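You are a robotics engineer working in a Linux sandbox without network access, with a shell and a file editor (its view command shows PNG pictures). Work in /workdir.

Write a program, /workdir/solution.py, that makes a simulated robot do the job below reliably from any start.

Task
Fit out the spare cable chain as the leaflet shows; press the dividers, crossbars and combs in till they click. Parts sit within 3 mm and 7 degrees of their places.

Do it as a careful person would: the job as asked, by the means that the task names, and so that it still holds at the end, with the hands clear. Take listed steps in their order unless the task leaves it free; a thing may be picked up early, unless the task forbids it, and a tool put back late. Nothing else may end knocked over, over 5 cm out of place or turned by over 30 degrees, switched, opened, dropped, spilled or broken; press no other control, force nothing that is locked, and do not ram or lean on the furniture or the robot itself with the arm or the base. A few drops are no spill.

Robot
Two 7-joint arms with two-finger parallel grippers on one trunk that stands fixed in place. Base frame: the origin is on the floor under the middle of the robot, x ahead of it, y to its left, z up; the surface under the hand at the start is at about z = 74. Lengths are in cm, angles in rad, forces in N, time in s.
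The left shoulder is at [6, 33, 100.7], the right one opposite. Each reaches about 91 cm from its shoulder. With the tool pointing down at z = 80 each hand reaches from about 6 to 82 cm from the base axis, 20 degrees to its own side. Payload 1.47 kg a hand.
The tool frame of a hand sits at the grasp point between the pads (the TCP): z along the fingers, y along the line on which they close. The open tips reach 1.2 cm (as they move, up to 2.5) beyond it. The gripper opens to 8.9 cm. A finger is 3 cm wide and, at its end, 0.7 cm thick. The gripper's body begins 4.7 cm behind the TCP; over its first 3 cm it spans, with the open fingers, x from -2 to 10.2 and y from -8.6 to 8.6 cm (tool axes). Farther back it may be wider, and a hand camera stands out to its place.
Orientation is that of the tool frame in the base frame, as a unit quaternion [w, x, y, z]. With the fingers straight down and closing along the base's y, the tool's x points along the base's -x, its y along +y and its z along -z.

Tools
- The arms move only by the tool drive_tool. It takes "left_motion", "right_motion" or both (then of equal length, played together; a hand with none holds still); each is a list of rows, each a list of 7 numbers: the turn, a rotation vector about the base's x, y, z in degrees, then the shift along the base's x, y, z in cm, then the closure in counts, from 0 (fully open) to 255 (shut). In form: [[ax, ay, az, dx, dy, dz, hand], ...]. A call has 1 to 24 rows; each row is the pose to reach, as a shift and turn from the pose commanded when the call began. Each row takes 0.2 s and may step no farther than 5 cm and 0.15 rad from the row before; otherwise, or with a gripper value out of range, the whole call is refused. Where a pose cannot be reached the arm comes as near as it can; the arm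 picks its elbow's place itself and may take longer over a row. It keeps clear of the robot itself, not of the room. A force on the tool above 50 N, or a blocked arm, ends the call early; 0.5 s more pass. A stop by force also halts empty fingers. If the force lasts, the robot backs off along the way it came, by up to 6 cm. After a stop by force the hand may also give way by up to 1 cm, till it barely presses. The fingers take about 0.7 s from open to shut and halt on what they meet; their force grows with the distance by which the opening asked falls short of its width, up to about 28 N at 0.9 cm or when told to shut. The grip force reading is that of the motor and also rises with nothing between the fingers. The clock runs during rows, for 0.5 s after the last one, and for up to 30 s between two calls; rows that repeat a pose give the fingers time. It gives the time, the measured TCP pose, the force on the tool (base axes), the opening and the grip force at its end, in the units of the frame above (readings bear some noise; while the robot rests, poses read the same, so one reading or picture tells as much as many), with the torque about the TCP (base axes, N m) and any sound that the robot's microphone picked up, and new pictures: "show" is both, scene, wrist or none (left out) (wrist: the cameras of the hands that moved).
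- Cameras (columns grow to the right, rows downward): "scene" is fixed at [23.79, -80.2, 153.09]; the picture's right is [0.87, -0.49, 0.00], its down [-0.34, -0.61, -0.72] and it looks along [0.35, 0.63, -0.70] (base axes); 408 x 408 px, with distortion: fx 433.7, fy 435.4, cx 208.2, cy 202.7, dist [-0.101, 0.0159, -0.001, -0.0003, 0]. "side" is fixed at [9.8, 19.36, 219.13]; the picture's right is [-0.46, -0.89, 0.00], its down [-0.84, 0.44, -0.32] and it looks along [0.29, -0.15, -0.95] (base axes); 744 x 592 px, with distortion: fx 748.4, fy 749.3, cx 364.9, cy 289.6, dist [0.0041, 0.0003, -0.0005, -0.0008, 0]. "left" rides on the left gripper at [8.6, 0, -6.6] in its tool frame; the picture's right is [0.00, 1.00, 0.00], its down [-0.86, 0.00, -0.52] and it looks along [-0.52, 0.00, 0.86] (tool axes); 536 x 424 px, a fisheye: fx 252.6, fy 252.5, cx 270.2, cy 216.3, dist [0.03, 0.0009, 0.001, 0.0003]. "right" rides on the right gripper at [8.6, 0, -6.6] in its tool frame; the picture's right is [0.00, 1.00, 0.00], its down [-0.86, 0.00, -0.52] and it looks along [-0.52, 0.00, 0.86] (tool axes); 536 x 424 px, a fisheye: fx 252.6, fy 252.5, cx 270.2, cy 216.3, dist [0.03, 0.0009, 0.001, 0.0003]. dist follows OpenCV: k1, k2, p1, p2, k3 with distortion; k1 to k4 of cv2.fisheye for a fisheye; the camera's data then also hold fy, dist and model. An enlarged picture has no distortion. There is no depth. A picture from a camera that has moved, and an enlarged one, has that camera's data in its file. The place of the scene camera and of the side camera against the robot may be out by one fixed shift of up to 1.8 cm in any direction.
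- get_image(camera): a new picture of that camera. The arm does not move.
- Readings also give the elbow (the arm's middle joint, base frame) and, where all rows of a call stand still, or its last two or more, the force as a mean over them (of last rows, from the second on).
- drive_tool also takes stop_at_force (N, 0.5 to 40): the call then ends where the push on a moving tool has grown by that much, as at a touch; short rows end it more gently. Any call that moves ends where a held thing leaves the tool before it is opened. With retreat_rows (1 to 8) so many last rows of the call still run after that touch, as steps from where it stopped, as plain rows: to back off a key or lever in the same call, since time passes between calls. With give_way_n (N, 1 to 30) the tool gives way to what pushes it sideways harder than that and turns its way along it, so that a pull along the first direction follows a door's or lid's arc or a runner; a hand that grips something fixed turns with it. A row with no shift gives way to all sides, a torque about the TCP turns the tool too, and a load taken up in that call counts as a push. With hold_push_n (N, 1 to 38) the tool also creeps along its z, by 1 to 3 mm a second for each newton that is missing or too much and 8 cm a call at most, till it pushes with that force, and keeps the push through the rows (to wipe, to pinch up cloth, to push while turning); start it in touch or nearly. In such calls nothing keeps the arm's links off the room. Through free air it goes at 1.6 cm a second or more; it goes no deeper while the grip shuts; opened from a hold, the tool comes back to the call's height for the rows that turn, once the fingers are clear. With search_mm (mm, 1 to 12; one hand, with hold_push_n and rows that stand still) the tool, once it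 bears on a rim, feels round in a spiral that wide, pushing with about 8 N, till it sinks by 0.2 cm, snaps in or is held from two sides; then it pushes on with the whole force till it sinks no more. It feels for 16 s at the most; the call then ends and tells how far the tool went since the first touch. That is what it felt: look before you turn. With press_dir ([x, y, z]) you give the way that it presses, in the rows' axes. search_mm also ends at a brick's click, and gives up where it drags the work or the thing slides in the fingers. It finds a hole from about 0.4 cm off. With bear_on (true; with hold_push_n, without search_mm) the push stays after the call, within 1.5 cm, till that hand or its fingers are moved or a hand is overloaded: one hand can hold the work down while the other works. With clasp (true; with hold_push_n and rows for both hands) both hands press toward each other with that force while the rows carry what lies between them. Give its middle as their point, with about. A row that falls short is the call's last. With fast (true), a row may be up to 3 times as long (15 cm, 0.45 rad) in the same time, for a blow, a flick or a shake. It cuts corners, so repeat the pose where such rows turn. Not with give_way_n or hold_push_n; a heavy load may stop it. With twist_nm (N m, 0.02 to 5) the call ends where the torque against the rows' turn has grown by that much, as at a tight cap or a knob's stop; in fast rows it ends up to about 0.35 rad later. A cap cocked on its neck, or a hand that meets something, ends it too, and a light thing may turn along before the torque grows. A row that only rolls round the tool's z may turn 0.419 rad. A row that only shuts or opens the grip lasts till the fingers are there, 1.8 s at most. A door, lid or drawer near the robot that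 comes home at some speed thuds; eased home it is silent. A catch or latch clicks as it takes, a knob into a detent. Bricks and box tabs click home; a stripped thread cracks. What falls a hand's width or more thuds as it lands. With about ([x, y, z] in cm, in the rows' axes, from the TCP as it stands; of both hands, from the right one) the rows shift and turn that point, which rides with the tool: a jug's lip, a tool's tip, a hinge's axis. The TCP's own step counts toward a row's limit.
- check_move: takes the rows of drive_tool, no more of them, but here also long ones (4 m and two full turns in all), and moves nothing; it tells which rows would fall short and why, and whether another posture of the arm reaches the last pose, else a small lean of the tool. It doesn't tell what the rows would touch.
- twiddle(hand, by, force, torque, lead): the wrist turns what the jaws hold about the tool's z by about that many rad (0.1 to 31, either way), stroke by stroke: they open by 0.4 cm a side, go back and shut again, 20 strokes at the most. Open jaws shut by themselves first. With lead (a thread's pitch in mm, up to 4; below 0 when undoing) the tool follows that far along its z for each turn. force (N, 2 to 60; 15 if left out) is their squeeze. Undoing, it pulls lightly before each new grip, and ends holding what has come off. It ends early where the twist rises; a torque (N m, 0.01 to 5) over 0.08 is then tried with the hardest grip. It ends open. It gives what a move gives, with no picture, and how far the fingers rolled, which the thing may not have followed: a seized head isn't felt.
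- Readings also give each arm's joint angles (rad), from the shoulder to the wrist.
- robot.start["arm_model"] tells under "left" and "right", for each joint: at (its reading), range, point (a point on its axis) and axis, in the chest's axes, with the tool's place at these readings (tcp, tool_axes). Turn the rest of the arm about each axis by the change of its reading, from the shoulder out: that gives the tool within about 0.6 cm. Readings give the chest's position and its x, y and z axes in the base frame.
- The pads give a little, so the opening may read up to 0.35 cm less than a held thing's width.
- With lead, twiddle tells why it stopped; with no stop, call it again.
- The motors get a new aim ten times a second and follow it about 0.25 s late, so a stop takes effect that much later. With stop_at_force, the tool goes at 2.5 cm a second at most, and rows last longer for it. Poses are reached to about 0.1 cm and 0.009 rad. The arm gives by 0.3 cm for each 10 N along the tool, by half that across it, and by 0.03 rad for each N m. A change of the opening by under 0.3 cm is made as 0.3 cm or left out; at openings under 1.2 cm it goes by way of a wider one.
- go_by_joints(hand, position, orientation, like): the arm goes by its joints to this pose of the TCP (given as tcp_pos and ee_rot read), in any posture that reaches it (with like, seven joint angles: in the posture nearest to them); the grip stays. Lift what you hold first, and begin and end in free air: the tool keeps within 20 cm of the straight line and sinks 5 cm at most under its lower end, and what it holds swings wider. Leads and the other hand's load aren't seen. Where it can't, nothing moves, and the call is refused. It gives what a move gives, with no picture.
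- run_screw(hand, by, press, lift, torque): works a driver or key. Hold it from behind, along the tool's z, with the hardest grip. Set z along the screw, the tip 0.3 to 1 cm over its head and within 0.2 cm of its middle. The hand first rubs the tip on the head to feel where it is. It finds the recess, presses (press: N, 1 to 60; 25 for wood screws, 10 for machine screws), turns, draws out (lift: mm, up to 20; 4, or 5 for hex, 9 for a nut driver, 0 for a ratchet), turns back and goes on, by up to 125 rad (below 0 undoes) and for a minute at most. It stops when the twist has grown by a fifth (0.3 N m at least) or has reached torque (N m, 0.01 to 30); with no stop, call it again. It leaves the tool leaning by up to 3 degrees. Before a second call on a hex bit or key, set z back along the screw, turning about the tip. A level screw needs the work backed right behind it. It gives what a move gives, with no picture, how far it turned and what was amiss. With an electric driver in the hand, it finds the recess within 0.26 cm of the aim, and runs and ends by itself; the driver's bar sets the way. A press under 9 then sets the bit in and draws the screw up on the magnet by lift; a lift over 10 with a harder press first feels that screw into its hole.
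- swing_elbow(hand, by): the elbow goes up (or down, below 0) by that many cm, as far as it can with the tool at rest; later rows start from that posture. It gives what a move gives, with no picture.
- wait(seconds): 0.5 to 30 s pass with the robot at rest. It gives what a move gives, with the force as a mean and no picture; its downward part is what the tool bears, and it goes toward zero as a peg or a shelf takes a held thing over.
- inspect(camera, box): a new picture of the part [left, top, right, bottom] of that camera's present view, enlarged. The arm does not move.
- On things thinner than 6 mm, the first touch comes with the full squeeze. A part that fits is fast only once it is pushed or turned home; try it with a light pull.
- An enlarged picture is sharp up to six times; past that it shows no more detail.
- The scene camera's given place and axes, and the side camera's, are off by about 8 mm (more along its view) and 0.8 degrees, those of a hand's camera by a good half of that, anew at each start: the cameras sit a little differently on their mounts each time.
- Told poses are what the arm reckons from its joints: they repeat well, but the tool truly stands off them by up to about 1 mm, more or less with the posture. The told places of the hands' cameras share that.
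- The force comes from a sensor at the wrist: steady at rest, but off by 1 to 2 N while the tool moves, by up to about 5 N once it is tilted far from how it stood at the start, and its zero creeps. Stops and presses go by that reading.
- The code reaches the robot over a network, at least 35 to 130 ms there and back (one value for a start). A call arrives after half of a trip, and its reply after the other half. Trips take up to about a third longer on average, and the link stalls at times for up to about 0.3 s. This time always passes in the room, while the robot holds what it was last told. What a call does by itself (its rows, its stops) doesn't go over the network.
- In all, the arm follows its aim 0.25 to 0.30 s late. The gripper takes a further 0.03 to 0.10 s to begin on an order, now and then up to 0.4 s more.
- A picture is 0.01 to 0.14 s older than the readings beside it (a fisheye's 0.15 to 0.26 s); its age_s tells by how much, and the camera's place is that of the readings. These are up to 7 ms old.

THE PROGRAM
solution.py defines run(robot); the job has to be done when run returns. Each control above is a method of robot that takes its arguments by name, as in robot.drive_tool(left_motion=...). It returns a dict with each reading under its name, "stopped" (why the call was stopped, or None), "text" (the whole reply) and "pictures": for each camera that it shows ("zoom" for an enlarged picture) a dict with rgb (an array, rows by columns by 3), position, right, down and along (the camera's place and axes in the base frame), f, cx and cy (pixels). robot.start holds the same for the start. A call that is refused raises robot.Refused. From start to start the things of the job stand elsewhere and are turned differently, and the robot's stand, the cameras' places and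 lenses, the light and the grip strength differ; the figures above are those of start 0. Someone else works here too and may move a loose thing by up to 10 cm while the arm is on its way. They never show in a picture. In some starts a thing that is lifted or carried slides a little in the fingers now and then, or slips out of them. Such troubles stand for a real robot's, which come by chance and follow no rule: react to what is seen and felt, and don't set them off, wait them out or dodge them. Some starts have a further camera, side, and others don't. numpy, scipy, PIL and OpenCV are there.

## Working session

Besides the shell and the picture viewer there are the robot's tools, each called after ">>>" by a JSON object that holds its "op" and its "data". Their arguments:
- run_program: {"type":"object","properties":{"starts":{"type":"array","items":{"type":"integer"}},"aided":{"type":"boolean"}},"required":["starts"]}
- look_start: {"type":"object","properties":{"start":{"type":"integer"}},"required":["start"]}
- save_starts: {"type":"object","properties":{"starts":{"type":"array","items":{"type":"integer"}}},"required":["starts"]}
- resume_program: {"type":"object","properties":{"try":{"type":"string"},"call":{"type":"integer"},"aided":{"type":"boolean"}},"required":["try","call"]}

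Start 0 reads:
time_s: 0.0
left_tcp_pos: [41.64, 20.15, 102.79]
left_ee_rot: [0.0, 0.0, 1.0, 0.0]
left_force: [0.0, 0.0, 0.0]
left_moment: [0.0, 0.0, 0.0]
left_width: 8.88
left_grip_force: 0.1
left_joint angles: [0.668, -0.353, -0.278, 2.203, -0.099, 1.279, -2.707]
left_elbow: [2.7, 37.5, 129.93]
right_tcp_pos: [42.89, -17.46, 105.76]
right_ee_rot: [0.001, 0.0, 1.0, 0.0]
right_force: [0.0, 0.0, 0.0]
right_moment: [0.0, 0.0, 0.0]
right_width: 8.88
right_grip_force: 0.0
right_joint angles: [1.464, -0.457, -0.86, 2.046, -0.347, 1.415, -2.429]
right_elbow: [8.9, -43.3, 128.49]
chest position: [0.01, 0.01, 100.7]
chest axes: [[1.0, 0.0, 0.0], [0.0, 1.0, 0.0], [0.0, 0.0, 1.0]]
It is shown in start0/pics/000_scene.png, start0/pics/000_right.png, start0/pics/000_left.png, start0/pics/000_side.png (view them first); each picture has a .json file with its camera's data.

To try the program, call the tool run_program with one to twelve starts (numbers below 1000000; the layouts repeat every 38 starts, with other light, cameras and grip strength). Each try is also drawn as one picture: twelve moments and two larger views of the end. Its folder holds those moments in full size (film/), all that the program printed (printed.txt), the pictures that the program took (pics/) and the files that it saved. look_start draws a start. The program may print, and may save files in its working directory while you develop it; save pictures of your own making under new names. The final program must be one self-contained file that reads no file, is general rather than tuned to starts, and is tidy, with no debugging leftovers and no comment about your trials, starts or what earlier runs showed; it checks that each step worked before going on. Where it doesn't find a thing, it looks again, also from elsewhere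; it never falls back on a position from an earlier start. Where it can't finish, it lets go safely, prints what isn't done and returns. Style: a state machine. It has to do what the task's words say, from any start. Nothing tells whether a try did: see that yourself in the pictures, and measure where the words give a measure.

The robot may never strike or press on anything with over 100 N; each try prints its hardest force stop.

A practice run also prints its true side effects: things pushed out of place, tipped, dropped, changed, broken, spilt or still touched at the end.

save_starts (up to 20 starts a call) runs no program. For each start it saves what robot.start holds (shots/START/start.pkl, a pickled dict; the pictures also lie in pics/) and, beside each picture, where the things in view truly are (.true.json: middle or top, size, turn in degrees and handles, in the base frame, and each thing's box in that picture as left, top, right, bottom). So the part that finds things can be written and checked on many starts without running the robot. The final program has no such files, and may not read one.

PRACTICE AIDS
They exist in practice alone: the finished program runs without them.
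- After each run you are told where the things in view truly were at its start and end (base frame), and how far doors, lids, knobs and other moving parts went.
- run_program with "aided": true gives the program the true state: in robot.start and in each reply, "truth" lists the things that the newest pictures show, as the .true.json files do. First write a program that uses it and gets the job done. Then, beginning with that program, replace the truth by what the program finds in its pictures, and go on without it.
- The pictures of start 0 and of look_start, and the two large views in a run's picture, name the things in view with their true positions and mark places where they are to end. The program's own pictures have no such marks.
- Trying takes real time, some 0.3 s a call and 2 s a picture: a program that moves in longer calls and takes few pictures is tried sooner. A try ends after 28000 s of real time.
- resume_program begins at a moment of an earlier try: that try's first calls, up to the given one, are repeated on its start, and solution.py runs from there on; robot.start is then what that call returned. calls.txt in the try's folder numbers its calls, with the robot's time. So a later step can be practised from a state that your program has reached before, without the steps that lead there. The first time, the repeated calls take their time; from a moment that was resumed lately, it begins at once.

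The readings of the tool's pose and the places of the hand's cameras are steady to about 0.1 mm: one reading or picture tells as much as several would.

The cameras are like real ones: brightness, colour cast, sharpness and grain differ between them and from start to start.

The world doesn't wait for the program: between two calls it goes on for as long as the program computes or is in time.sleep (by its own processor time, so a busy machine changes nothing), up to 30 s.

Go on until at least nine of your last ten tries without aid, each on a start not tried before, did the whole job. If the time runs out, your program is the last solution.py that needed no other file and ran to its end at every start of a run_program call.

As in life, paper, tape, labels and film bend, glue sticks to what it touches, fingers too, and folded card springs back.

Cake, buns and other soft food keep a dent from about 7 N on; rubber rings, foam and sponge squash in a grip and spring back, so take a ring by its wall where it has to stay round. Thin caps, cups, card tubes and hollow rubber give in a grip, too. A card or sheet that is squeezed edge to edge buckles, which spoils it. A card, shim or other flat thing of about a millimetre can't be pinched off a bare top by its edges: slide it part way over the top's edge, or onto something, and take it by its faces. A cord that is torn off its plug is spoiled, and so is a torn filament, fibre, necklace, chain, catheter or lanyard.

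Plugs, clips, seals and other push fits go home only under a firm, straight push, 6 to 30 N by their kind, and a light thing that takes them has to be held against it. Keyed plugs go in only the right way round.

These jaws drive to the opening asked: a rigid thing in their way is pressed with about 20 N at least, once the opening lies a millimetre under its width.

```bash
cd /workdir; ls -laR . | head -60; cat start0/pics/*.json; nproc; free -g; python3 -c "import cv2,scipy,numpy;print(cv2.__version__,scipy.__version__,numpy.__version__)"
```

```text
.:
total 16
drwxr-xr-x  4 agent agent 4096 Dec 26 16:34 .
drwxr-xr-x 22 root  root  4096 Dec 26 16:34 ..
drwxr-xr-x  2 agent agent 4096 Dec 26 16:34 pics
drwxr-xr-x  3 agent agent 4096 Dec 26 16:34 start0

./pics:
total 8
drwxr-xr-x 2 agent agent 4096 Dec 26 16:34 .
drwxr-xr-x 4 agent agent 4096 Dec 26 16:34 ..

./start0:
total 12
drwxr-xr-x 3 agent agent 4096 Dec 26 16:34 .
drwxr-xr-x 4 agent agent 4096 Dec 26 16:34 ..
drwxr-xr-x 2 agent agent 4096 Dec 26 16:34 pics

./start0/pics:
total 1496
drwxr-xr-x 2 agent agent   4096 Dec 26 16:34 .
drwxr-xr-x 3 agent agent   4096 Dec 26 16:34 ..
-rw-r--r-- 1 agent agent    264 Jan  1  1970 000_left.json
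-rw-r--r-- 1 agent agent 357847 Jan  1  1970 000_left.png
-rw-r--r-- 1 agent agent    267 Jan  1  1970 000_right.json
-rw-r--r-- 1 agent agent 323219 Jan  1  1970 000_right.png
-rw-r--r-- 1 agent agent    274 Jan  1  1970 000_scene.json
-rw-r--r-- 1 agent agent 262088 Jan  1  1970 000_scene.png
-rw-r--r-- 1 agent agent    273 Jan  1  1970 000_side.json
-rw-r--r-- 1 agent agent 560176 Jan  1  1970 000_side.png
{"position": [32.9, 20.2, 109.45], "right": [-0.0011, 1.0, -0.0003], "down": [0.8561, 0.0012, 0.5168], "along": [0.5168, 0.0003, -0.8561], "f": 252.6, "cx": 270.2, "cy": 216.3, "fy": 252.5, "dist": [0.03, 0.0009, 0.001, 0.0003], "model": "fisheye", "age_s": 0.228}{"position": [34.14, -17.38, 112.36], "right": [-0.0014, 1.0, -0.0008], "down": [0.8555, 0.0015, 0.5179], "along": [0.5179, 0.0001, -0.8555], "f": 252.6, "cx": 270.2, "cy": 216.3, "fy": 252.5, "dist": [0.03, 0.0009, 0.001, 0.0003], "model": "fisheye", "age_s": 0.182}{"position": [23.79, -80.2, 153.09], "right": [0.8711, -0.4911, 0.0], "down": [-0.3419, -0.6064, -0.7179], "along": [0.3526, 0.6254, -0.6961], "f": 433.7, "cx": 208.2, "cy": 202.7, "fy": 435.4, "dist": [-0.101, 0.0159, -0.001, -0.0003, 0], "model": "radial", "age_s": 0.044}{"position": [9.8, 19.36, 219.13], "right": [-0.4626, -0.8866, 0.0], "down": [-0.8394, 0.438, -0.3217], "along": [0.2852, -0.1488, -0.9468], "f": 748.4, "cx": 364.9, "cy": 289.6, "fy": 749.3, "dist": [0.0041, 0.0003, -0.0005, -0.0008, 0], "model": "radial", "age_s": 0.028}2
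               total        used        free      shared  buff/cache   available
Mem:               3           0           3           0           0           3
Swap:              0           0           0
4.12.0 1.16.1 2.3.5
```

View /workdir/start0/pics/000_scene.png

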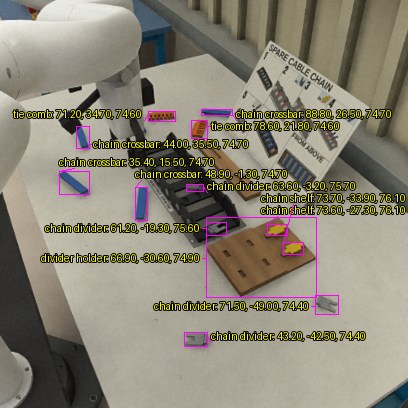

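View /workdir/start0/pics/000_right.png

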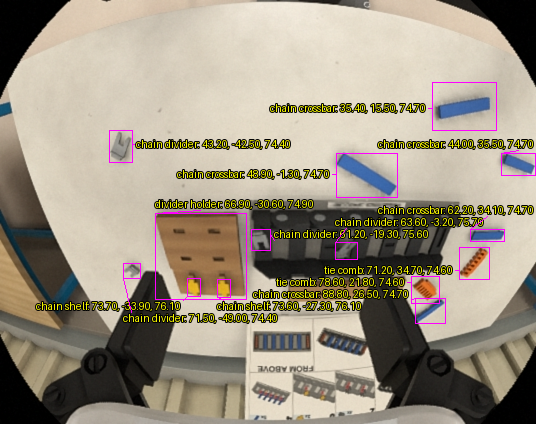

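View /workdir/start0/pics/000_left.png

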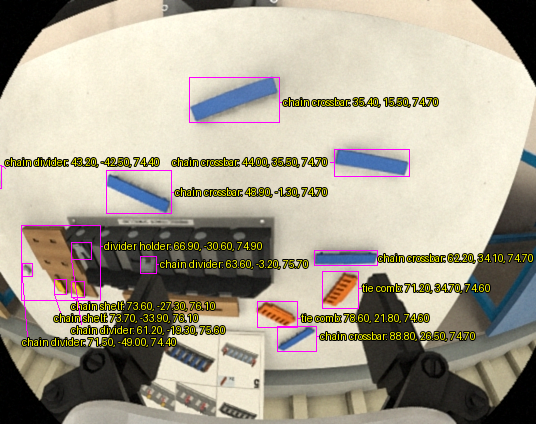

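View /workdir/start0/pics/000_side.png

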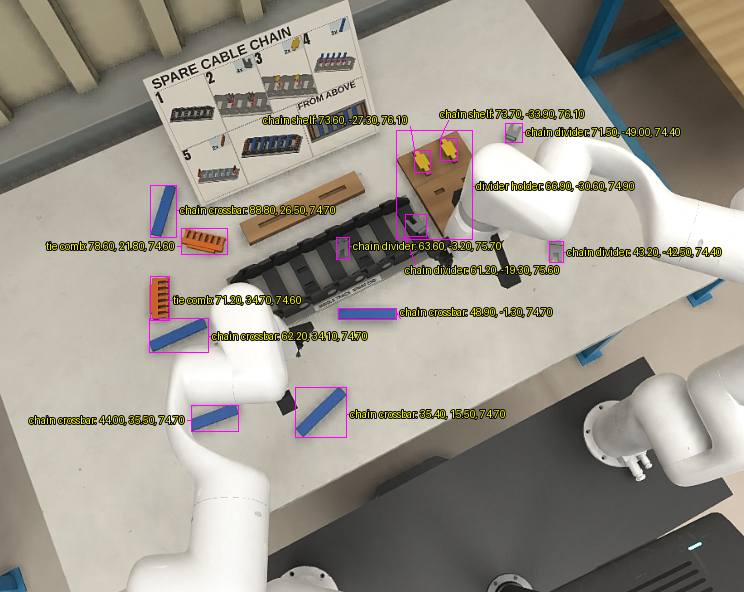

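>>> {"op": "save_starts", "data": {"starts": [0,1,2,3,4,5,6,7,8,9,10,11,12,13,14,15,16,17,18,19]}}

```text
shots/0: start.pkl, pics/000_scene.true.json, pics/000_right.true.json, pics/000_left.true.json, pics/000_side.true.json
shots/1: start.pkl, pics/000_scene.true.json, pics/000_right.true.json, pics/000_left.true.json, pics/000_side.true.json
shots/2: start.pkl, pics/000_scene.true.json, pics/000_right.true.json, pics/000_left.true.json, pics/000_side.true.json
shots/3: start.pkl, pics/000_scene.true.json, pics/000_right.true.json, pics/000_left.true.json, pics/000_side.true.json
shots/4: start.pkl, pics/000_scene.true.json, pics/000_right.true.json, pics/000_left.true.json, pics/000_side.true.json
shots/5: start.pkl, pics/000_scene.true.json, pics/000_right.true.json, pics/000_left.true.json, pics/000_side.true.json
shots/6: start.pkl, pics/000_scene.true.json, pics/000_right.true.json, pics/000_left.true.json, pics/000_side.true.json
shots/7: start.pkl, pics/000_scene.true.json, pics/000_right.true.json, pics/000_left.true.json, pics/000_side.true.json
shots/8: start.pkl, pics/000_scene.true.json, pics/000_right.true.json, pics/000_left.true.json, pics/000_side.true.json
shots/9: start.pkl, pics/000_scene.true.json, pics/000_right.true.json, pics/000_left.true.json, pics/000_side.true.json
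shots/10: start.pkl, pics/000_scene.true.json, pics/000_right.true.json, pics/000_left.true.json, pics/000_side.true.json
shots/11: start.pkl, pics/000_scene.true.json, pics/000_right.true.json, pics/000_left.true.json, pics/000_side.true.json
shots/12: start.pkl, pics/000_scene.true.json, pics/000_right.true.json, pics/000_left.true.json, pics/000_side.true.json
shots/13: start.pkl, pics/000_scene.true.json, pics/000_right.true.json, pics/000_left.true.json, pics/000_side.true.json
shots/14: start.pkl, pics/000_scene.true.json, pics/000_right.true.json, pics/000_left.true.json, pics/000_side.true.json
shots/15: start.pkl, pics/000_scene.true.json, pics/000_right.true.json, pics/000_left.true.json, pics/000_side.true.json
shots/16: start.pkl, pics/000_scene.true.json, pics/000_right.true.json, pics/000_left.true.json, pics/000_side.true.json
shots/17: start.pkl, pics/000_scene.true.json, pics/000_right.true.json, pics/000_left.true.json, pics/000_side.true.json
shots/18: start.pkl, pics/000_scene.true.json, pics/000_right.true.json, pics/000_left.true.json, pics/000_side.true.json
shots/19: start.pkl, pics/000_scene.true.json, pics/000_right.true.json, pics/000_left.true.json, pics/000_side.true.json
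```

```bash
cd /workdir; ls -R shots | head -40; cat shots/0/pics/*side.true.json
```

```text
shots:
0
1
10
11
12
13
14
15
16
17
18
19
2
3
4
5
6
7
8
9

shots/0:
pics
start.pkl

shots/0/pics:
000_left.json
000_left.png
000_left.true.json
000_right.json
000_right.png
000_right.true.json
000_scene.json
000_scene.png
000_scene.true.json
000_side.json
000_side.png
000_side.true.json

{"time_s": 0.0, "things": [{"name": "chain shelf", "centre": [73.6, -27.3, 76.1], "size": [2.4, 5.2, 0.4], "yaw": -90.0, "tilt": 0, "foot_top_z": [75.9, 76.3], "box": [414, 150, 430, 172]}, {"name": "chain shelf", "centre": [73.7, -33.9, 76.1], "size": [2.4, 5.2, 0.4], "yaw": -90.0, "tilt": 0, "foot_top_z": [75.9, 76.3], "box": [440, 138, 457, 160]}, {"name": "chain divider", "centre": [61.2, -19.3, 75.6], "size": [2.6, 1.2, 4.4], "yaw": 101.0, "tilt": 97, "foot_top_z": [74.8, 76.5], "box": [405, 214, 426, 236]}, {"name": "chain divider", "centre": [71.5, -49.0, 74.4], "size": [2.6, 1.2, 4.4], "yaw": 37.0, "tilt": 97, "foot_top_z": [73.6, 75.3], "box": [505, 123, 522, 142]}, {"name": "chain divider", "centre": [43.2, -42.5, 74.4], "size": [2.6, 1.2, 4.4], "yaw": -123.0, "tilt": 97, "foot_top_z": [73.6, 75.3], "box": [549, 241, 563, 262]}, {"name": "chain divider", "centre": [63.6, -3.2, 75.7], "size": [2.6, 1.2, 4.4], "yaw": -112.0, "tilt": 82, "foot_top_z": [74.3, 77.1], "box": [336, 237, 349, 259]}, {"name": "chain crossbar", "centre": [62.2, 34.1, 74.7], "size": [2.2, 11.6, 1.4], "yaw": -1.0, "tilt": 0, "foot_top_z": [74.0, 75.4], "box": [149, 318, 208, 352]}, {"name": "chain crossbar", "centre": [48.9, -1.3, 74.7], "size": [2.2, 11.6, 1.4], "yaw": -27.0, "tilt": 0, "foot_top_z": [74.0, 75.4], "box": [338, 308, 396, 319]}, {"name": "chain crossbar", "centre": [88.8, 26.5, 74.7], "size": [2.2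, 11.6, 1.4], "yaw": -128.0, "tilt": 0, "foot_top_z": [74.0, 75.4], "box": [150, 185, 176, 237]}, {"name": "chain crossbar", "centre": [35.4, 15.5, 74.7], "size": [2.2, 11.6, 1.4], "yaw": -162.0, "tilt": 0, "foot_top_z": [74.0, 75.4], "box": [295, 387, 346, 437]}, {"name": "chain crossbar", "centre": [44.0, 35.5, 74.7], "size": [2.2, 11.6, 1.4], "yaw": -7.0, "tilt": 0, "foot_top_z": [74.0, 75.4], "box": [191, 405, 238, 431]}, {"name": "tie comb", "centre": [71.2, 34.7, 74.6], "size": [1.2, 8.8, 3.8], "yaw": 68.0, "tilt": 90, "foot_top_z": [74.0, 75.2], "box": [150, 276, 169, 320]}, {"name": "tie comb", "centre": [78.6, 21.8, 74.6], "size": [1.2, 8.8, 3.8], "yaw": 139.0, "tilt": 90, "foot_top_z": [74.0, 75.2], "box": [181, 228, 227, 254]}, {"name": "divider holder", "centre": [66.9, -30.6, 74.9], "size": [15.0, 21.0, 1.9], "yaw": -90.0, "tilt": 0, "foot_top_z": [74.0, 75.9], "box": [396, 130, 472, 239]}]}
```

>>> {"op": "save_starts", "data": {"starts": [20,21,22,23,24,25,26,27,28,29,30,31,32,33,34,35,36,37]}}

```text
shots/20: start.pkl, pics/000_scene.true.json, pics/000_right.true.json, pics/000_left.true.json, pics/000_side.true.json
shots/21: start.pkl, pics/000_scene.true.json, pics/000_right.true.json, pics/000_left.true.json, pics/000_side.true.json
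shots/22: start.pkl, pics/000_scene.true.json, pics/000_right.true.json, pics/000_left.true.json, pics/000_side.true.json
shots/23: start.pkl, pics/000_scene.true.json, pics/000_right.true.json, pics/000_left.true.json, pics/000_side.true.json
shots/24: start.pkl, pics/000_scene.true.json, pics/000_right.true.json, pics/000_left.true.json, pics/000_side.true.json
shots/25: start.pkl, pics/000_scene.true.json, pics/000_right.true.json, pics/000_left.true.json, pics/000_side.true.json
shots/26: start.pkl, pics/000_scene.true.json, pics/000_right.true.json, pics/000_left.true.json, pics/000_side.true.json
shots/27: start.pkl, pics/000_scene.true.json, pics/000_right.true.json, pics/000_left.true.json, pics/000_side.true.json
shots/28: start.pkl, pics/000_scene.true.json, pics/000_right.true.json, pics/000_left.true.json, pics/000_side.true.json
shots/29: start.pkl, pics/000_scene.true.json, pics/000_right.true.json, pics/000_left.true.json, pics/000_side.true.json
shots/30: start.pkl, pics/000_scene.true.json, pics/000_right.true.json, pics/000_left.true.json, pics/000_side.true.json
shots/31: start.pkl, pics/000_scene.true.json, pics/000_right.true.json, pics/000_left.true.json, pics/000_side.true.json
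shots/32: start.pkl, pics/000_scene.true.json, pics/000_right.true.json, pics/000_left.true.json, pics/000_side.true.json
shots/33: start.pkl, pics/000_scene.true.json, pics/000_right.true.json, pics/000_left.true.json, pics/000_side.true.json
shots/34: start.pkl, pics/000_scene.true.json, pics/000_right.true.json, pics/000_left.true.json, pics/000_side.true.json
shots/35: start.pkl, pics/000_scene.true.json, pics/000_right.true.json, pics/000_left.true.json, pics/000_side.true.json
shots/36: start.pkl, pics/000_scene.true.json, pics/000_right.true.json, pics/000_left.true.json, pics/000_side.true.json
shots/37: start.pkl, pics/000_scene.true.json, pics/000_right.true.json, pics/000_left.true.json, pics/000_side.true.json
```

```bash
cd /workdir; python3 -c "
import pickle,numpy as np
s=pickle.load(open('shots/0/start.pkl','rb'))
for k,v in s.items():
    if k=='pictures':
        for c,p in v.items(): print(c,{a:(b if a!='rgb' else b.shape) for a,b in p.items()})
    else: print(k,repr(v))
"
mkdir -p v; python3 -c "
import cv2,numpy as np
im=cv2.imread('shots/0/pics/000_side.png')
cv2.imwrite('v/a.png',cv2.resize(im[0:340,120:560],None,fx=3,fy=3,interpolation=cv2.INTER_CUBIC))
"
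```

```text
stopped None
text 'time_s: 0.0\nleft_tcp_pos: [41.64, 20.15, 102.79]\nleft_ee_rot: [0.0, 0.0, 1.0, 0.0]\nleft_force: [0.0, 0.0, 0.0]\nleft_moment: [0.0, 0.0, 0.0]\nleft_width: 8.88\nleft_grip_force: 0.1\nleft_joint angles: [0.668, -0.353, -0.278, 2.203, -0.099, 1.279, -2.707]\nleft_elbow: [2.7, 37.5, 129.93]\nright_tcp_pos: [42.89, -17.46, 105.76]\nright_ee_rot: [0.001, 0.0, 1.0, 0.0]\nright_force: [0.0, 0.0, 0.0]\nright_moment: [0.0, 0.0, 0.0]\nright_width: 8.88\nright_grip_force: 0.0\nright_joint angles: [1.464, -0.457, -0.86, 2.046, -0.347, 1.415, -2.429]\nright_elbow: [8.9, -43.3, 128.49]\nchest position: [0.01, 0.01, 100.7]\nchest axes: [[1.0, 0.0, 0.0], [0.0, 1.0, 0.0], [0.0, 0.0, 1.0]]'
time_s 0.0
left_tcp_pos [41.64, 20.15, 102.79]
left_ee_rot [0.0, 0.0, 1.0, 0.0]
left_force [0.0, 0.0, 0.0]
left_moment [0.0, 0.0, 0.0]
left_width 8.88
left_grip_force 0.1
left_joint angles [0.668, -0.353, -0.278, 2.203, -0.099, 1.279, -2.707]
left_elbow [2.7, 37.5, 129.93]
right_tcp_pos [42.89, -17.46, 105.76]
right_ee_rot [0.001, 0.0, 1.0, 0.0]
right_force [0.0, 0.0, 0.0]
right_moment [0.0, 0.0, 0.0]
right_width 8.88
right_grip_force 0.0
right_joint angles [1.464, -0.457, -0.86, 2.046, -0.347, 1.415, -2.429]
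right_elbow [8.9, -43.3, 128.49]
chest position [0.01, 0.01, 100.7]
chest axes [[1.0, 0.0, 0.0], [0.0, 1.0, 0.0], [0.0, 0.0, 1.0]]
scene {'position': array([ 23.79, -80.2 , 153.09]), 'right': array([ 0.8711, -0.4911,  0.    ]), 'down': array([-0.3419, -0.6064, -0.7179]), 'along': array([ 0.3526,  0.6254, -0.6961]), 'f': 433.7, 'cx': 208.2, 'cy': 202.7, 'fy': 435.4, 'dist': array([-0.101 ,  0.0159, -0.001 , -0.0003,  0.    ]), 'model': 'radial', 'age_s': 0.044, 'rgb': (408, 408, 3)}
right {'position': array([ 34.14, -17.38, 112.36]), 'right': array([-1.4e-03,  1.0e+00, -8.0e-04]), 'down': array([0.8555, 0.0015, 0.5179]), 'along': array([ 5.179e-01,  1.000e-04, -8.555e-01]), 'f': 252.6, 'cx': 270.2, 'cy': 216.3, 'fy': 252.5, 'dist': array([0.03  , 0.0009, 0.001 , 0.0003]), 'model': 'fisheye', 'age_s': 0.182, 'rgb': (424, 536, 3)}
left {'position': array([ 32.9 ,  20.2 , 109.45]), 'right': array([-1.1e-03,  1.0e+00, -3.0e-04]), 'down': array([0.8561, 0.0012, 0.5168]), 'along': array([ 5.168e-01,  3.000e-04, -8.561e-01]), 'f': 252.6, 'cx': 270.2, 'cy': 216.3, 'fy': 252.5, 'dist': array([0.03  , 0.0009, 0.001 , 0.0003]), 'model': 'fisheye', 'age_s': 0.228, 'rgb': (424, 536, 3)}
side {'position': array([  9.8 ,  19.36, 219.13]), 'right': array([-0.4626, -0.8866,  0.    ]), 'down': array([-0.8394,  0.438 , -0.3217]), 'along': array([ 0.2852, -0.1488, -0.9468]), 'f': 748.4, 'cx': 364.9, 'cy': 289.6, 'fy': 749.3, 'dist': array([ 0.0041,  0.0003, -0.0005, -0.0008,  0.    ]), 'model': 'radial', 'age_s': 0.028, 'rgb': (592, 744, 3)}
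arm_model {'left': {'at': [0.66794, -0.35221, -0.27698, 2.20348, -0.09861, 1.27915, -2.70648], 'range': [[-3.05433, 3.05433], [-2.02458, 2.05949], [-3.05433, 3.05433], [-0.05236, 3.15905], [-3.05433, 3.05433], [-1.65806, 3.10669], [-3.05433, 3.05433]], 'point': [[6.0, 33.0, 0.0], [6.0, 33.0, 0.0], [-1.94, 39.26, 27.5], [2.67, 37.45, 29.24], [34.75, 23.36, 26.79], [34.75, 23.36, 26.79], [41.64, 20.16, 17.09]], 'axis': [[0.0, 0.0, -1.0], [0.6194, 0.7851, 0.0], [0.2708, -0.2137, -0.9386], [0.3943, 0.9141, -0.0943], [-0.8683, 0.4042, 0.2874], [0.4221, 0.9066, 0.0], [-0.0002, 0.0, 1.0]], 'slides': [False, False, False, False, False, False, False], 'tcp': [41.64, 20.15, 2.11], 'tool_axes': [[-1.0, 0.0006, -0.0002], [0.0006, 1.0, 0.0], [0.0002, 0.0, -1.0]]}, 'right': {'at': [1.46381, -0.45815, -0.86132, 2.04535, -0.3475, 1.41581, -2.42897], 'range': [[-3.05433, 3.05433], [-2.02458, 2.05949], [-3.05433, 3.05433], [-0.05236, 3.15905], [-3.05433, 3.05433], [-1.65806, 3.10669], [-3.05433, 3.05433]], 'point': [[6.0, -33.0, 0.0], [6.0, -33.0, 0.0], [4.62, -45.88, 26.28], [8.9, -43.26, 27.79], [37.09, -22.41, 29.73], [37.09, -22.41, 29.73], [42.86, -17.44, 20.04]], 'axis': [[0.0, 0.0, 1.0], [-0.9943, 0.1068, 0.0], [-0.0472, -0.4397, 0.8969], [-0.5751, 0.7461, 0.3355], [0.748, 0.6456, -0.1536], [-0.6535, 0.7569, -0.0011], [0.0013, -0.0004, -1.0]], 'slides': [False, False, False, False, False, False, False], 'tcp': [42.88, -17.45, 5.06], 'tool_axes': [[-1.0, 0.0004, -0.0013], [0.0004, 1.0, -0.0004], [0.0013, -0.0004, -1.0]]}}
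```

View /workdir/v/a.png

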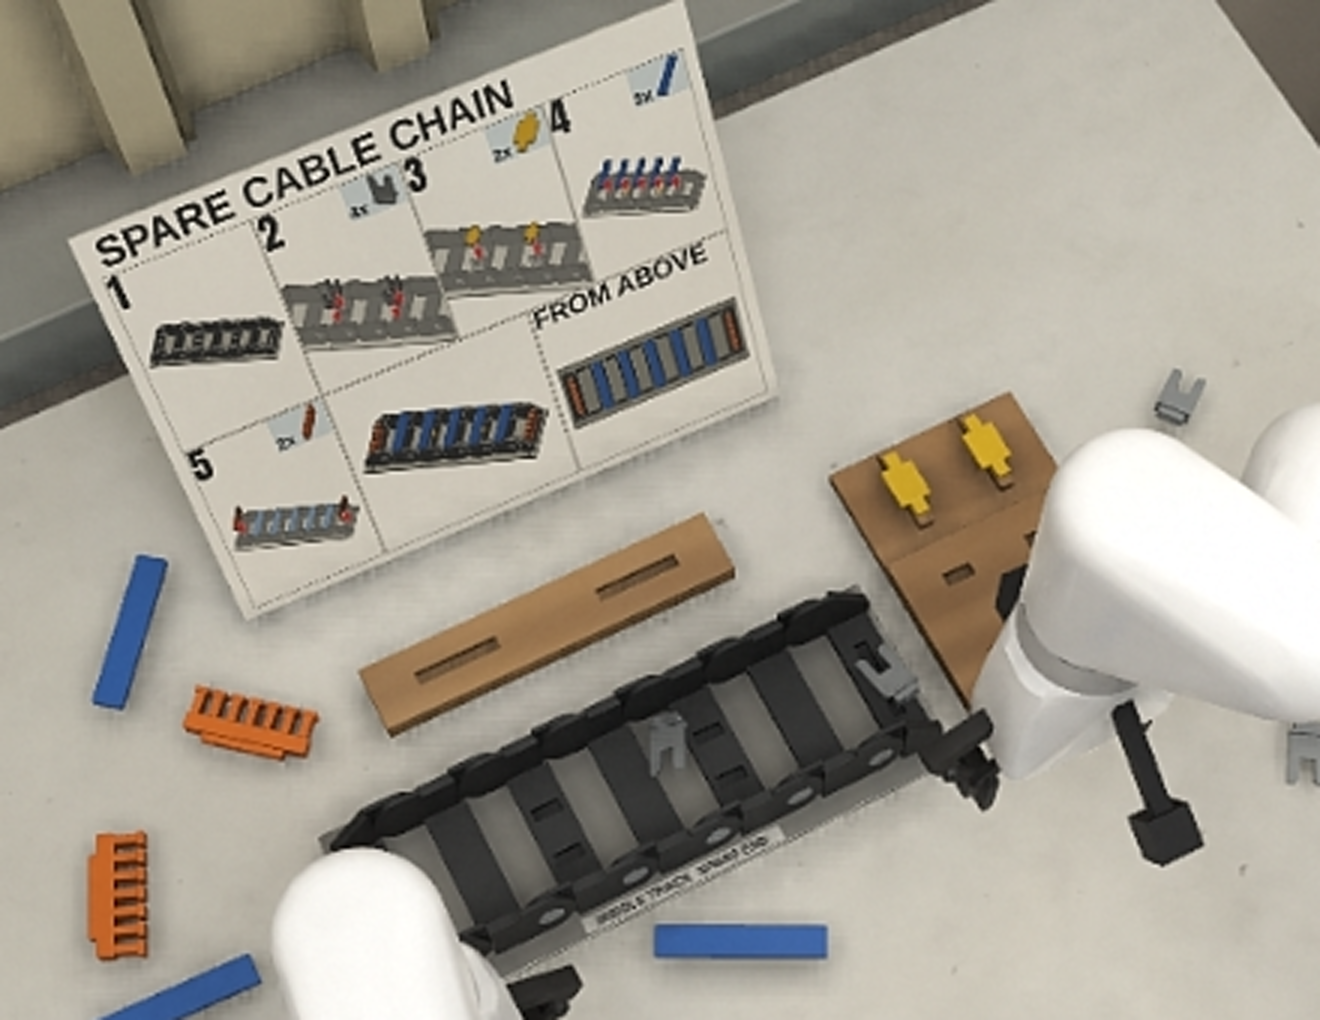

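```bash
cd /workdir; cat > mont.py <<'E'
import cv2,numpy as np,sys
def mont(files,out,cols,size=None):
    ims=[]
    for f in files:
        im=cv2.imread(f) if isinstance(f,str) else f
        if size: im=cv2.resize(im,size,interpolation=cv2.INTER_AREA)
        ims.append(im)
    h=max(i.shape[0] for i in ims);w=max(i.shape[1] for i in ims)
    rows=(len(ims)+cols-1)//cols
    M=np.zeros((rows*h,cols*w,3),np.uint8)
    for k,i in enumerate(ims):
        M[k//cols*h:k//cols*h+i.shape[0],k%cols*w:k%cols*w+i.shape[1]]=i
    cv2.imwrite(out,M)
if __name__=='__main__':
    mont(sys.argv[3:],sys.argv[1],int(sys.argv[2]))
E
python3 mont.py v/m1.png 3 shots/{1,2,3,4,5,6}/pics/000_side.png
python3 mont.py v/m2.png 3 shots/{7,8,9,10,11,12}/pics/000_side.png
python3 - <<'E'
import json,glob
for s in range(38):
    th={}
    for f in glob.glob(f'shots/{s}/pics/*.true.json'):
        for t in json.load(open(f))['things']:
            th[(t['name'],tuple(t['centre']))]=t
    print('--',s)
    for k in sorted(th):
        t=th[k]; 
        if s<4: print('  ',t['name'],t['centre'],t['size'],t['yaw'],t['tilt'],t['foot_top_z'],{a:b for a,b in t.items() if a not in('name','centre','size','yaw','tilt','foot_top_z','box')})
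    from collections import Counter
    print(Counter(k[0] for k in th))
E
```

```text
-- 0
   chain crossbar [35.4, 15.5, 74.7] [2.2, 11.6, 1.4] -162.0 0 [74.0, 75.4] {}
   chain crossbar [44.0, 35.5, 74.7] [2.2, 11.6, 1.4] -7.0 0 [74.0, 75.4] {}
   chain crossbar [48.9, -1.3, 74.7] [2.2, 11.6, 1.4] -27.0 0 [74.0, 75.4] {}
   chain crossbar [62.2, 34.1, 74.7] [2.2, 11.6, 1.4] -1.0 0 [74.0, 75.4] {}
   chain crossbar [88.8, 26.5, 74.7] [2.2, 11.6, 1.4] -128.0 0 [74.0, 75.4] {}
   chain divider [43.2, -42.5, 74.4] [2.6, 1.2, 4.4] -123.0 97 [73.6, 75.3] {}
   chain divider [61.2, -19.3, 75.6] [2.6, 1.2, 4.4] 101.0 97 [74.8, 76.5] {}
   chain divider [63.6, -3.2, 75.7] [2.6, 1.2, 4.4] -112.0 82 [74.3, 77.1] {}
   chain divider [71.5, -49.0, 74.4] [2.6, 1.2, 4.4] 37.0 97 [73.6, 75.3] {}
   chain shelf [73.6, -27.3, 76.1] [2.4, 5.2, 0.4] -90.0 0 [75.9, 76.3] {}
   chain shelf [73.7, -33.9, 76.1] [2.4, 5.2, 0.4] -90.0 0 [75.9, 76.3] {}
   divider holder [66.9, -30.6, 74.9] [15.0, 21.0, 1.9] -90.0 0 [74.0, 75.9] {}
   tie comb [71.2, 34.7, 74.6] [1.2, 8.8, 3.8] 68.0 90 [74.0, 75.2] {}
   tie comb [78.6, 21.8, 74.6] [1.2, 8.8, 3.8] 139.0 90 [74.0, 75.2] {}
Counter({'chain crossbar': 5, 'chain divider': 4, 'chain shelf': 2, 'tie comb': 2, 'divider holder': 1})
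-- 1
   chain crossbar [40.4, 23.9, 74.7] [2.2, 11.6, 1.4] 30.0 0 [74.0, 75.4] {}
   chain crossbar [50.1, 45.1, 74.7] [2.2, 11.6, 1.4] 78.0 0 [74.0, 75.4] {}
   chain crossbar [52.3, 32.7, 74.7] [2.2, 11.6, 1.4] 169.0 0 [74.0, 75.4] {}
   chain crossbar [64.9, 36.2, 74.7] [2.2, 11.6, 1.4] -19.0 0 [74.0, 75.4] {}
   chain crossbar [73.3, 43.0, 74.7] [2.2, 11.6, 1.4] -14.0 0 [74.0, 75.4] {}
   chain divider [40.1, -19.1, 74.4] [2.6, 1.2, 4.4] 155.0 97 [73.6, 75.3] {}
   chain divider [40.3, -6.4, 74.4] [2.6, 1.2, 4.4] -29.0 97 [73.6, 75.3] {}
   chain divider [55.5, -9.2, 75.4] [2.6, 1.2, 4.4] 157.0 80 [74.3, 76.4] {}
   chain divider [73.8, -19.6, 74.4] [2.6, 1.2, 4.4] 6.0 97 [73.6, 75.3] {}
   chain shelf [63.2, -33.5, 76.1] [2.4, 5.2, 0.4] -106.0 0 [75.9, 76.3] {}
   chain shelf [65.0, -27.2, 76.1] [2.4, 5.2, 0.4] -106.0 0 [75.9, 76.3] {}
   divider holder [57.6, -28.5, 74.9] [15.0, 21.0, 1.9] -106.0 0 [74.0, 75.9] {}
   tie comb [53.9, 5.5, 75.8] [1.2, 8.8, 3.8] -170.0 90 [75.2, 76.4] {}
   tie comb [74.4, 25.9, 74.6] [1.2, 8.8, 3.8] -179.0 90 [74.0, 75.2] {}
Counter({'chain crossbar': 5, 'chain divider': 4, 'chain shelf': 2, 'tie comb': 2, 'divider holder': 1})
-- 2
   chain crossbar [38.5, 26.1, 74.7] [2.2, 11.6, 1.4] 111.0 0 [74.0, 75.4] {}
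   chain crossbar [53.4, 43.5, 74.7] [2.2, 11.6, 1.4] 99.0 0 [74.0, 75.4] {}
   chain crossbar [58.0, 57.3, 74.7] [2.2, 11.6, 1.4] 7.0 0 [74.0, 75.4] {}
   chain crossbar [66.2, 55.3, 74.7] [2.2, 11.6, 1.4] -30.0 0 [74.0, 75.4] {}
   chain crossbar [76.5, 47.8, 74.7] [2.2, 11.6, 1.4] 174.0 0 [74.0, 75.4] {}
   chain divider [58.3, 1.5, 75.6] [2.6, 1.2, 4.4] -169.0 70 [74.2, 77.0] {}
   chain divider [70.1, -26.4, 75.0] [2.6, 1.2, 4.4] 22.0 112 [73.5, 76.5] {}
   chain divider [80.0, -7.3, 74.4] [2.6, 1.2, 4.4] 10.0 97 [73.6, 75.3] {}
   chain divider [81.3, -25.6, 74.4] [2.6, 1.2, 4.4] 67.0 97 [73.6, 75.3] {}
   chain shelf [67.3, -14.4, 76.1] [2.4, 5.2, 0.4] -76.0 0 [75.9, 76.3] {}
   chain shelf [68.9, -20.8, 76.1] [2.4, 5.2, 0.4] -76.0 0 [75.9, 76.3] {}
   comb holder [76.0, 15.0, 74.8] [27.0, 5.0, 1.7] -90.0 0 [74.0, 75.7] {}
   tie comb [37.5, 23.6, 75.9] [1.2, 8.8, 3.8] 112.0 0 [74.0, 77.8] {}
   tie comb [62.5, 19.1, 75.8] [1.2, 8.8, 3.8] -46.0 90 [75.2, 76.4] {}
Counter({'chain crossbar': 5, 'chain divider': 4, 'chain shelf': 2, 'tie comb': 2, 'comb holder': 1})
-- 3
   chain crossbar [47.3, 48.5, 74.7] [2.2, 11.6, 1.4] 7.0 0 [74.0, 75.4] {}
   chain crossbar [52.6, 43.3, 74.7] [2.2, 11.6, 1.4] 179.0 0 [74.0, 75.4] {}
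   chain crossbar [69.5, 34.7, 74.7] [2.2, 11.6, 1.4] -166.0 0 [74.0, 75.4] {}
   chain crossbar [82.6, 42.0, 74.7] [2.2, 11.6, 1.4] -103.0 0 [74.0, 75.4] {}
   chain crossbar [83.8, 31.8, 74.7] [2.2, 11.6, 1.4] 3.0 0 [74.0, 75.4] {}
   chain divider [43.3, -17.4, 74.4] [2.6, 1.2, 4.4] -5.0 97 [73.6, 75.3] {}
   chain divider [55.0, -38.3, 74.4] [2.6, 1.2, 4.4] 121.0 97 [73.6, 75.3] {}
   chain divider [65.3, -34.5, 74.4] [2.6, 1.2, 4.4] 151.0 97 [73.6, 75.3] {}
   chain divider [73.6, -9.0, 74.4] [2.6, 1.2, 4.4] -68.0 97 [73.6, 75.3] {}
   chain shelf [66.8, -25.8, 76.1] [2.4, 5.2, 0.4] -90.0 0 [75.9, 76.3] {}
   chain shelf [66.8, -19.2, 76.1] [2.4, 5.2, 0.4] -90.0 0 [75.9, 76.3] {}
   comb holder [71.0, 10.0, 74.8] [27.0, 5.0, 1.7] -90.0 0 [74.0, 75.7] {}
   divider holder [60.0, -22.5, 74.9] [15.0, 21.0, 1.9] -90.0 0 [74.0, 75.9] {}
   tie comb [34.2, 26.7, 74.6] [1.2, 8.8, 3.8] 147.0 90 [74.0, 75.2] {}
   tie comb [56.5, 5.3, 75.8] [1.2, 8.8, 3.8] -4.0 90 [75.2, 76.4] {}
Counter({'chain crossbar': 5, 'chain divider': 4, 'chain shelf': 2, 'tie comb': 2, 'divider holder': 1, 'comb holder': 1})
-- 4
Counter({'chain crossbar': 5, 'chain divider': 4, 'chain shelf': 2, 'tie comb': 2, 'divider holder': 1})
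-- 5
Counter({'chain crossbar': 5, 'chain divider': 4, 'chain shelf': 2, 'tie comb': 2, 'divider holder': 1, 'comb holder': 1})
-- 6
Counter({'chain crossbar': 5, 'chain divider': 4, 'chain shelf': 2, 'tie comb': 2, 'divider holder': 1, 'comb holder': 1})
-- 7
Counter({'chain crossbar': 5, 'chain divider': 4, 'chain shelf': 2, 'tie comb': 2, 'divider holder': 1, 'comb holder': 1})
-- 8
Counter({'chain crossbar': 5, 'chain divider': 4, 'chain shelf': 2, 'tie comb': 2, 'divider holder': 1, 'comb holder': 1})
-- 9
Counter({'chain crossbar': 5, 'chain divider': 4, 'chain shelf': 2, 'tie comb': 2, 'divider holder': 1})
-- 10
Counter({'chain crossbar': 5, 'chain divider': 4, 'chain shelf': 2, 'tie comb': 2, 'divider holder': 1})
-- 11
Counter({'chain crossbar': 5, 'chain divider': 4, 'chain shelf': 2, 'tie comb': 2, 'divider holder': 1, 'comb holder': 1})
-- 12
Counter({'chain crossbar': 5, 'chain divider': 4, 'chain shelf': 2, 'tie comb': 2, 'divider holder': 1})
-- 13
Counter({'chain crossbar': 5, 'chain divider': 4, 'chain shelf': 2, 'tie comb': 2, 'divider holder': 1, 'comb holder': 1})
-- 14
Counter({'chain crossbar': 5, 'chain divider': 4, 'chain shelf': 2, 'tie comb': 2, 'divider holder': 1, 'comb holder': 1})
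-- 15
Counter({'chain crossbar': 5, 'chain divider': 4, 'chain shelf': 2, 'tie comb': 2, 'divider holder': 1})
-- 16
Counter({'chain crossbar': 5, 'chain divider': 4, 'chain shelf': 2, 'tie comb': 2})
-- 17
Counter({'chain crossbar': 5, 'chain divider': 4, 'chain shelf': 2, 'tie comb': 2, 'divider holder': 1})
-- 18
Counter({'chain crossbar': 5, 'chain divider': 4, 'chain shelf': 2, 'tie comb': 2})
-- 19
Counter({'chain crossbar': 5, 'chain divider': 4, 'chain shelf': 2, 'tie comb': 2, 'divider holder': 1})
-- 20
Counter({'chain crossbar': 5, 'chain divider': 4, 'chain shelf': 2, 'tie comb': 2})
-- 21
Counter({'chain crossbar': 5, 'chain divider': 4, 'chain shelf': 2, 'tie comb': 2, 'divider holder': 1})
-- 22
Counter({'chain crossbar': 5, 'chain divider': 4, 'chain shelf': 2, 'tie comb': 2, 'divider holder': 1})
-- 23
Counter({'chain crossbar': 5, 'chain divider': 4, 'chain shelf': 2, 'tie comb': 2, 'divider holder': 1, 'comb holder': 1})
-- 24
Counter({'chain crossbar': 5, 'chain divider': 4, 'chain shelf': 2, 'tie comb': 2, 'divider holder': 1})
-- 25
Counter({'chain crossbar': 5, 'chain divider': 4, 'chain shelf': 2, 'tie comb': 2, 'divider holder': 1, 'comb holder': 1})
-- 26
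Counter({'chain crossbar': 5, 'chain divider': 4, 'chain shelf': 2, 'tie comb': 2, 'divider holder': 1})
-- 27
Counter({'chain crossbar': 5, 'chain divider': 4, 'chain shelf': 2, 'tie comb': 2, 'divider holder': 1, 'comb holder': 1})
-- 28
Counter({'chain crossbar': 5, 'chain divider': 4, 'chain shelf': 2, 'tie comb': 2})
-- 29
Counter({'chain crossbar': 5, 'chain divider': 4, 'chain shelf': 2, 'tie comb': 2, 'divider holder': 1, 'comb holder': 1})
-- 30
Counter({'chain crossbar': 5, 'chain divider': 4, 'chain shelf': 2, 'tie comb': 2, 'divider holder': 1, 'comb holder': 1})
-- 31
Counter({'chain crossbar': 5, 'chain divider': 4, 'chain shelf': 2, 'tie comb': 2, 'divider holder': 1, 'comb holder': 1})
-- 32
Counter({'chain crossbar': 5, 'chain divider': 4, 'chain shelf': 2, 'tie comb': 2, 'comb holder': 1, 'divider holder': 1})
-- 33
Counter({'chain crossbar': 5, 'chain divider': 4, 'chain shelf': 2, 'tie comb': 2, 'divider holder': 1, 'comb holder': 1})
-- 34
Counter({'chain crossbar': 5, 'chain divider': 4, 'chain shelf': 2, 'tie comb': 2})
-- 35
Counter({'chain crossbar': 5, 'chain divider': 4, 'chain shelf': 2, 'tie comb': 2})
-- 36
Counter({'chain crossbar': 5, 'chain divider': 4, 'chain shelf': 2, 'tie comb': 2, 'divider holder': 1, 'comb holder': 1})
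-- 37
Counter({'chain crossbar': 5, 'chain divider': 4, 'chain shelf': 2, 'tie comb': 2})
```

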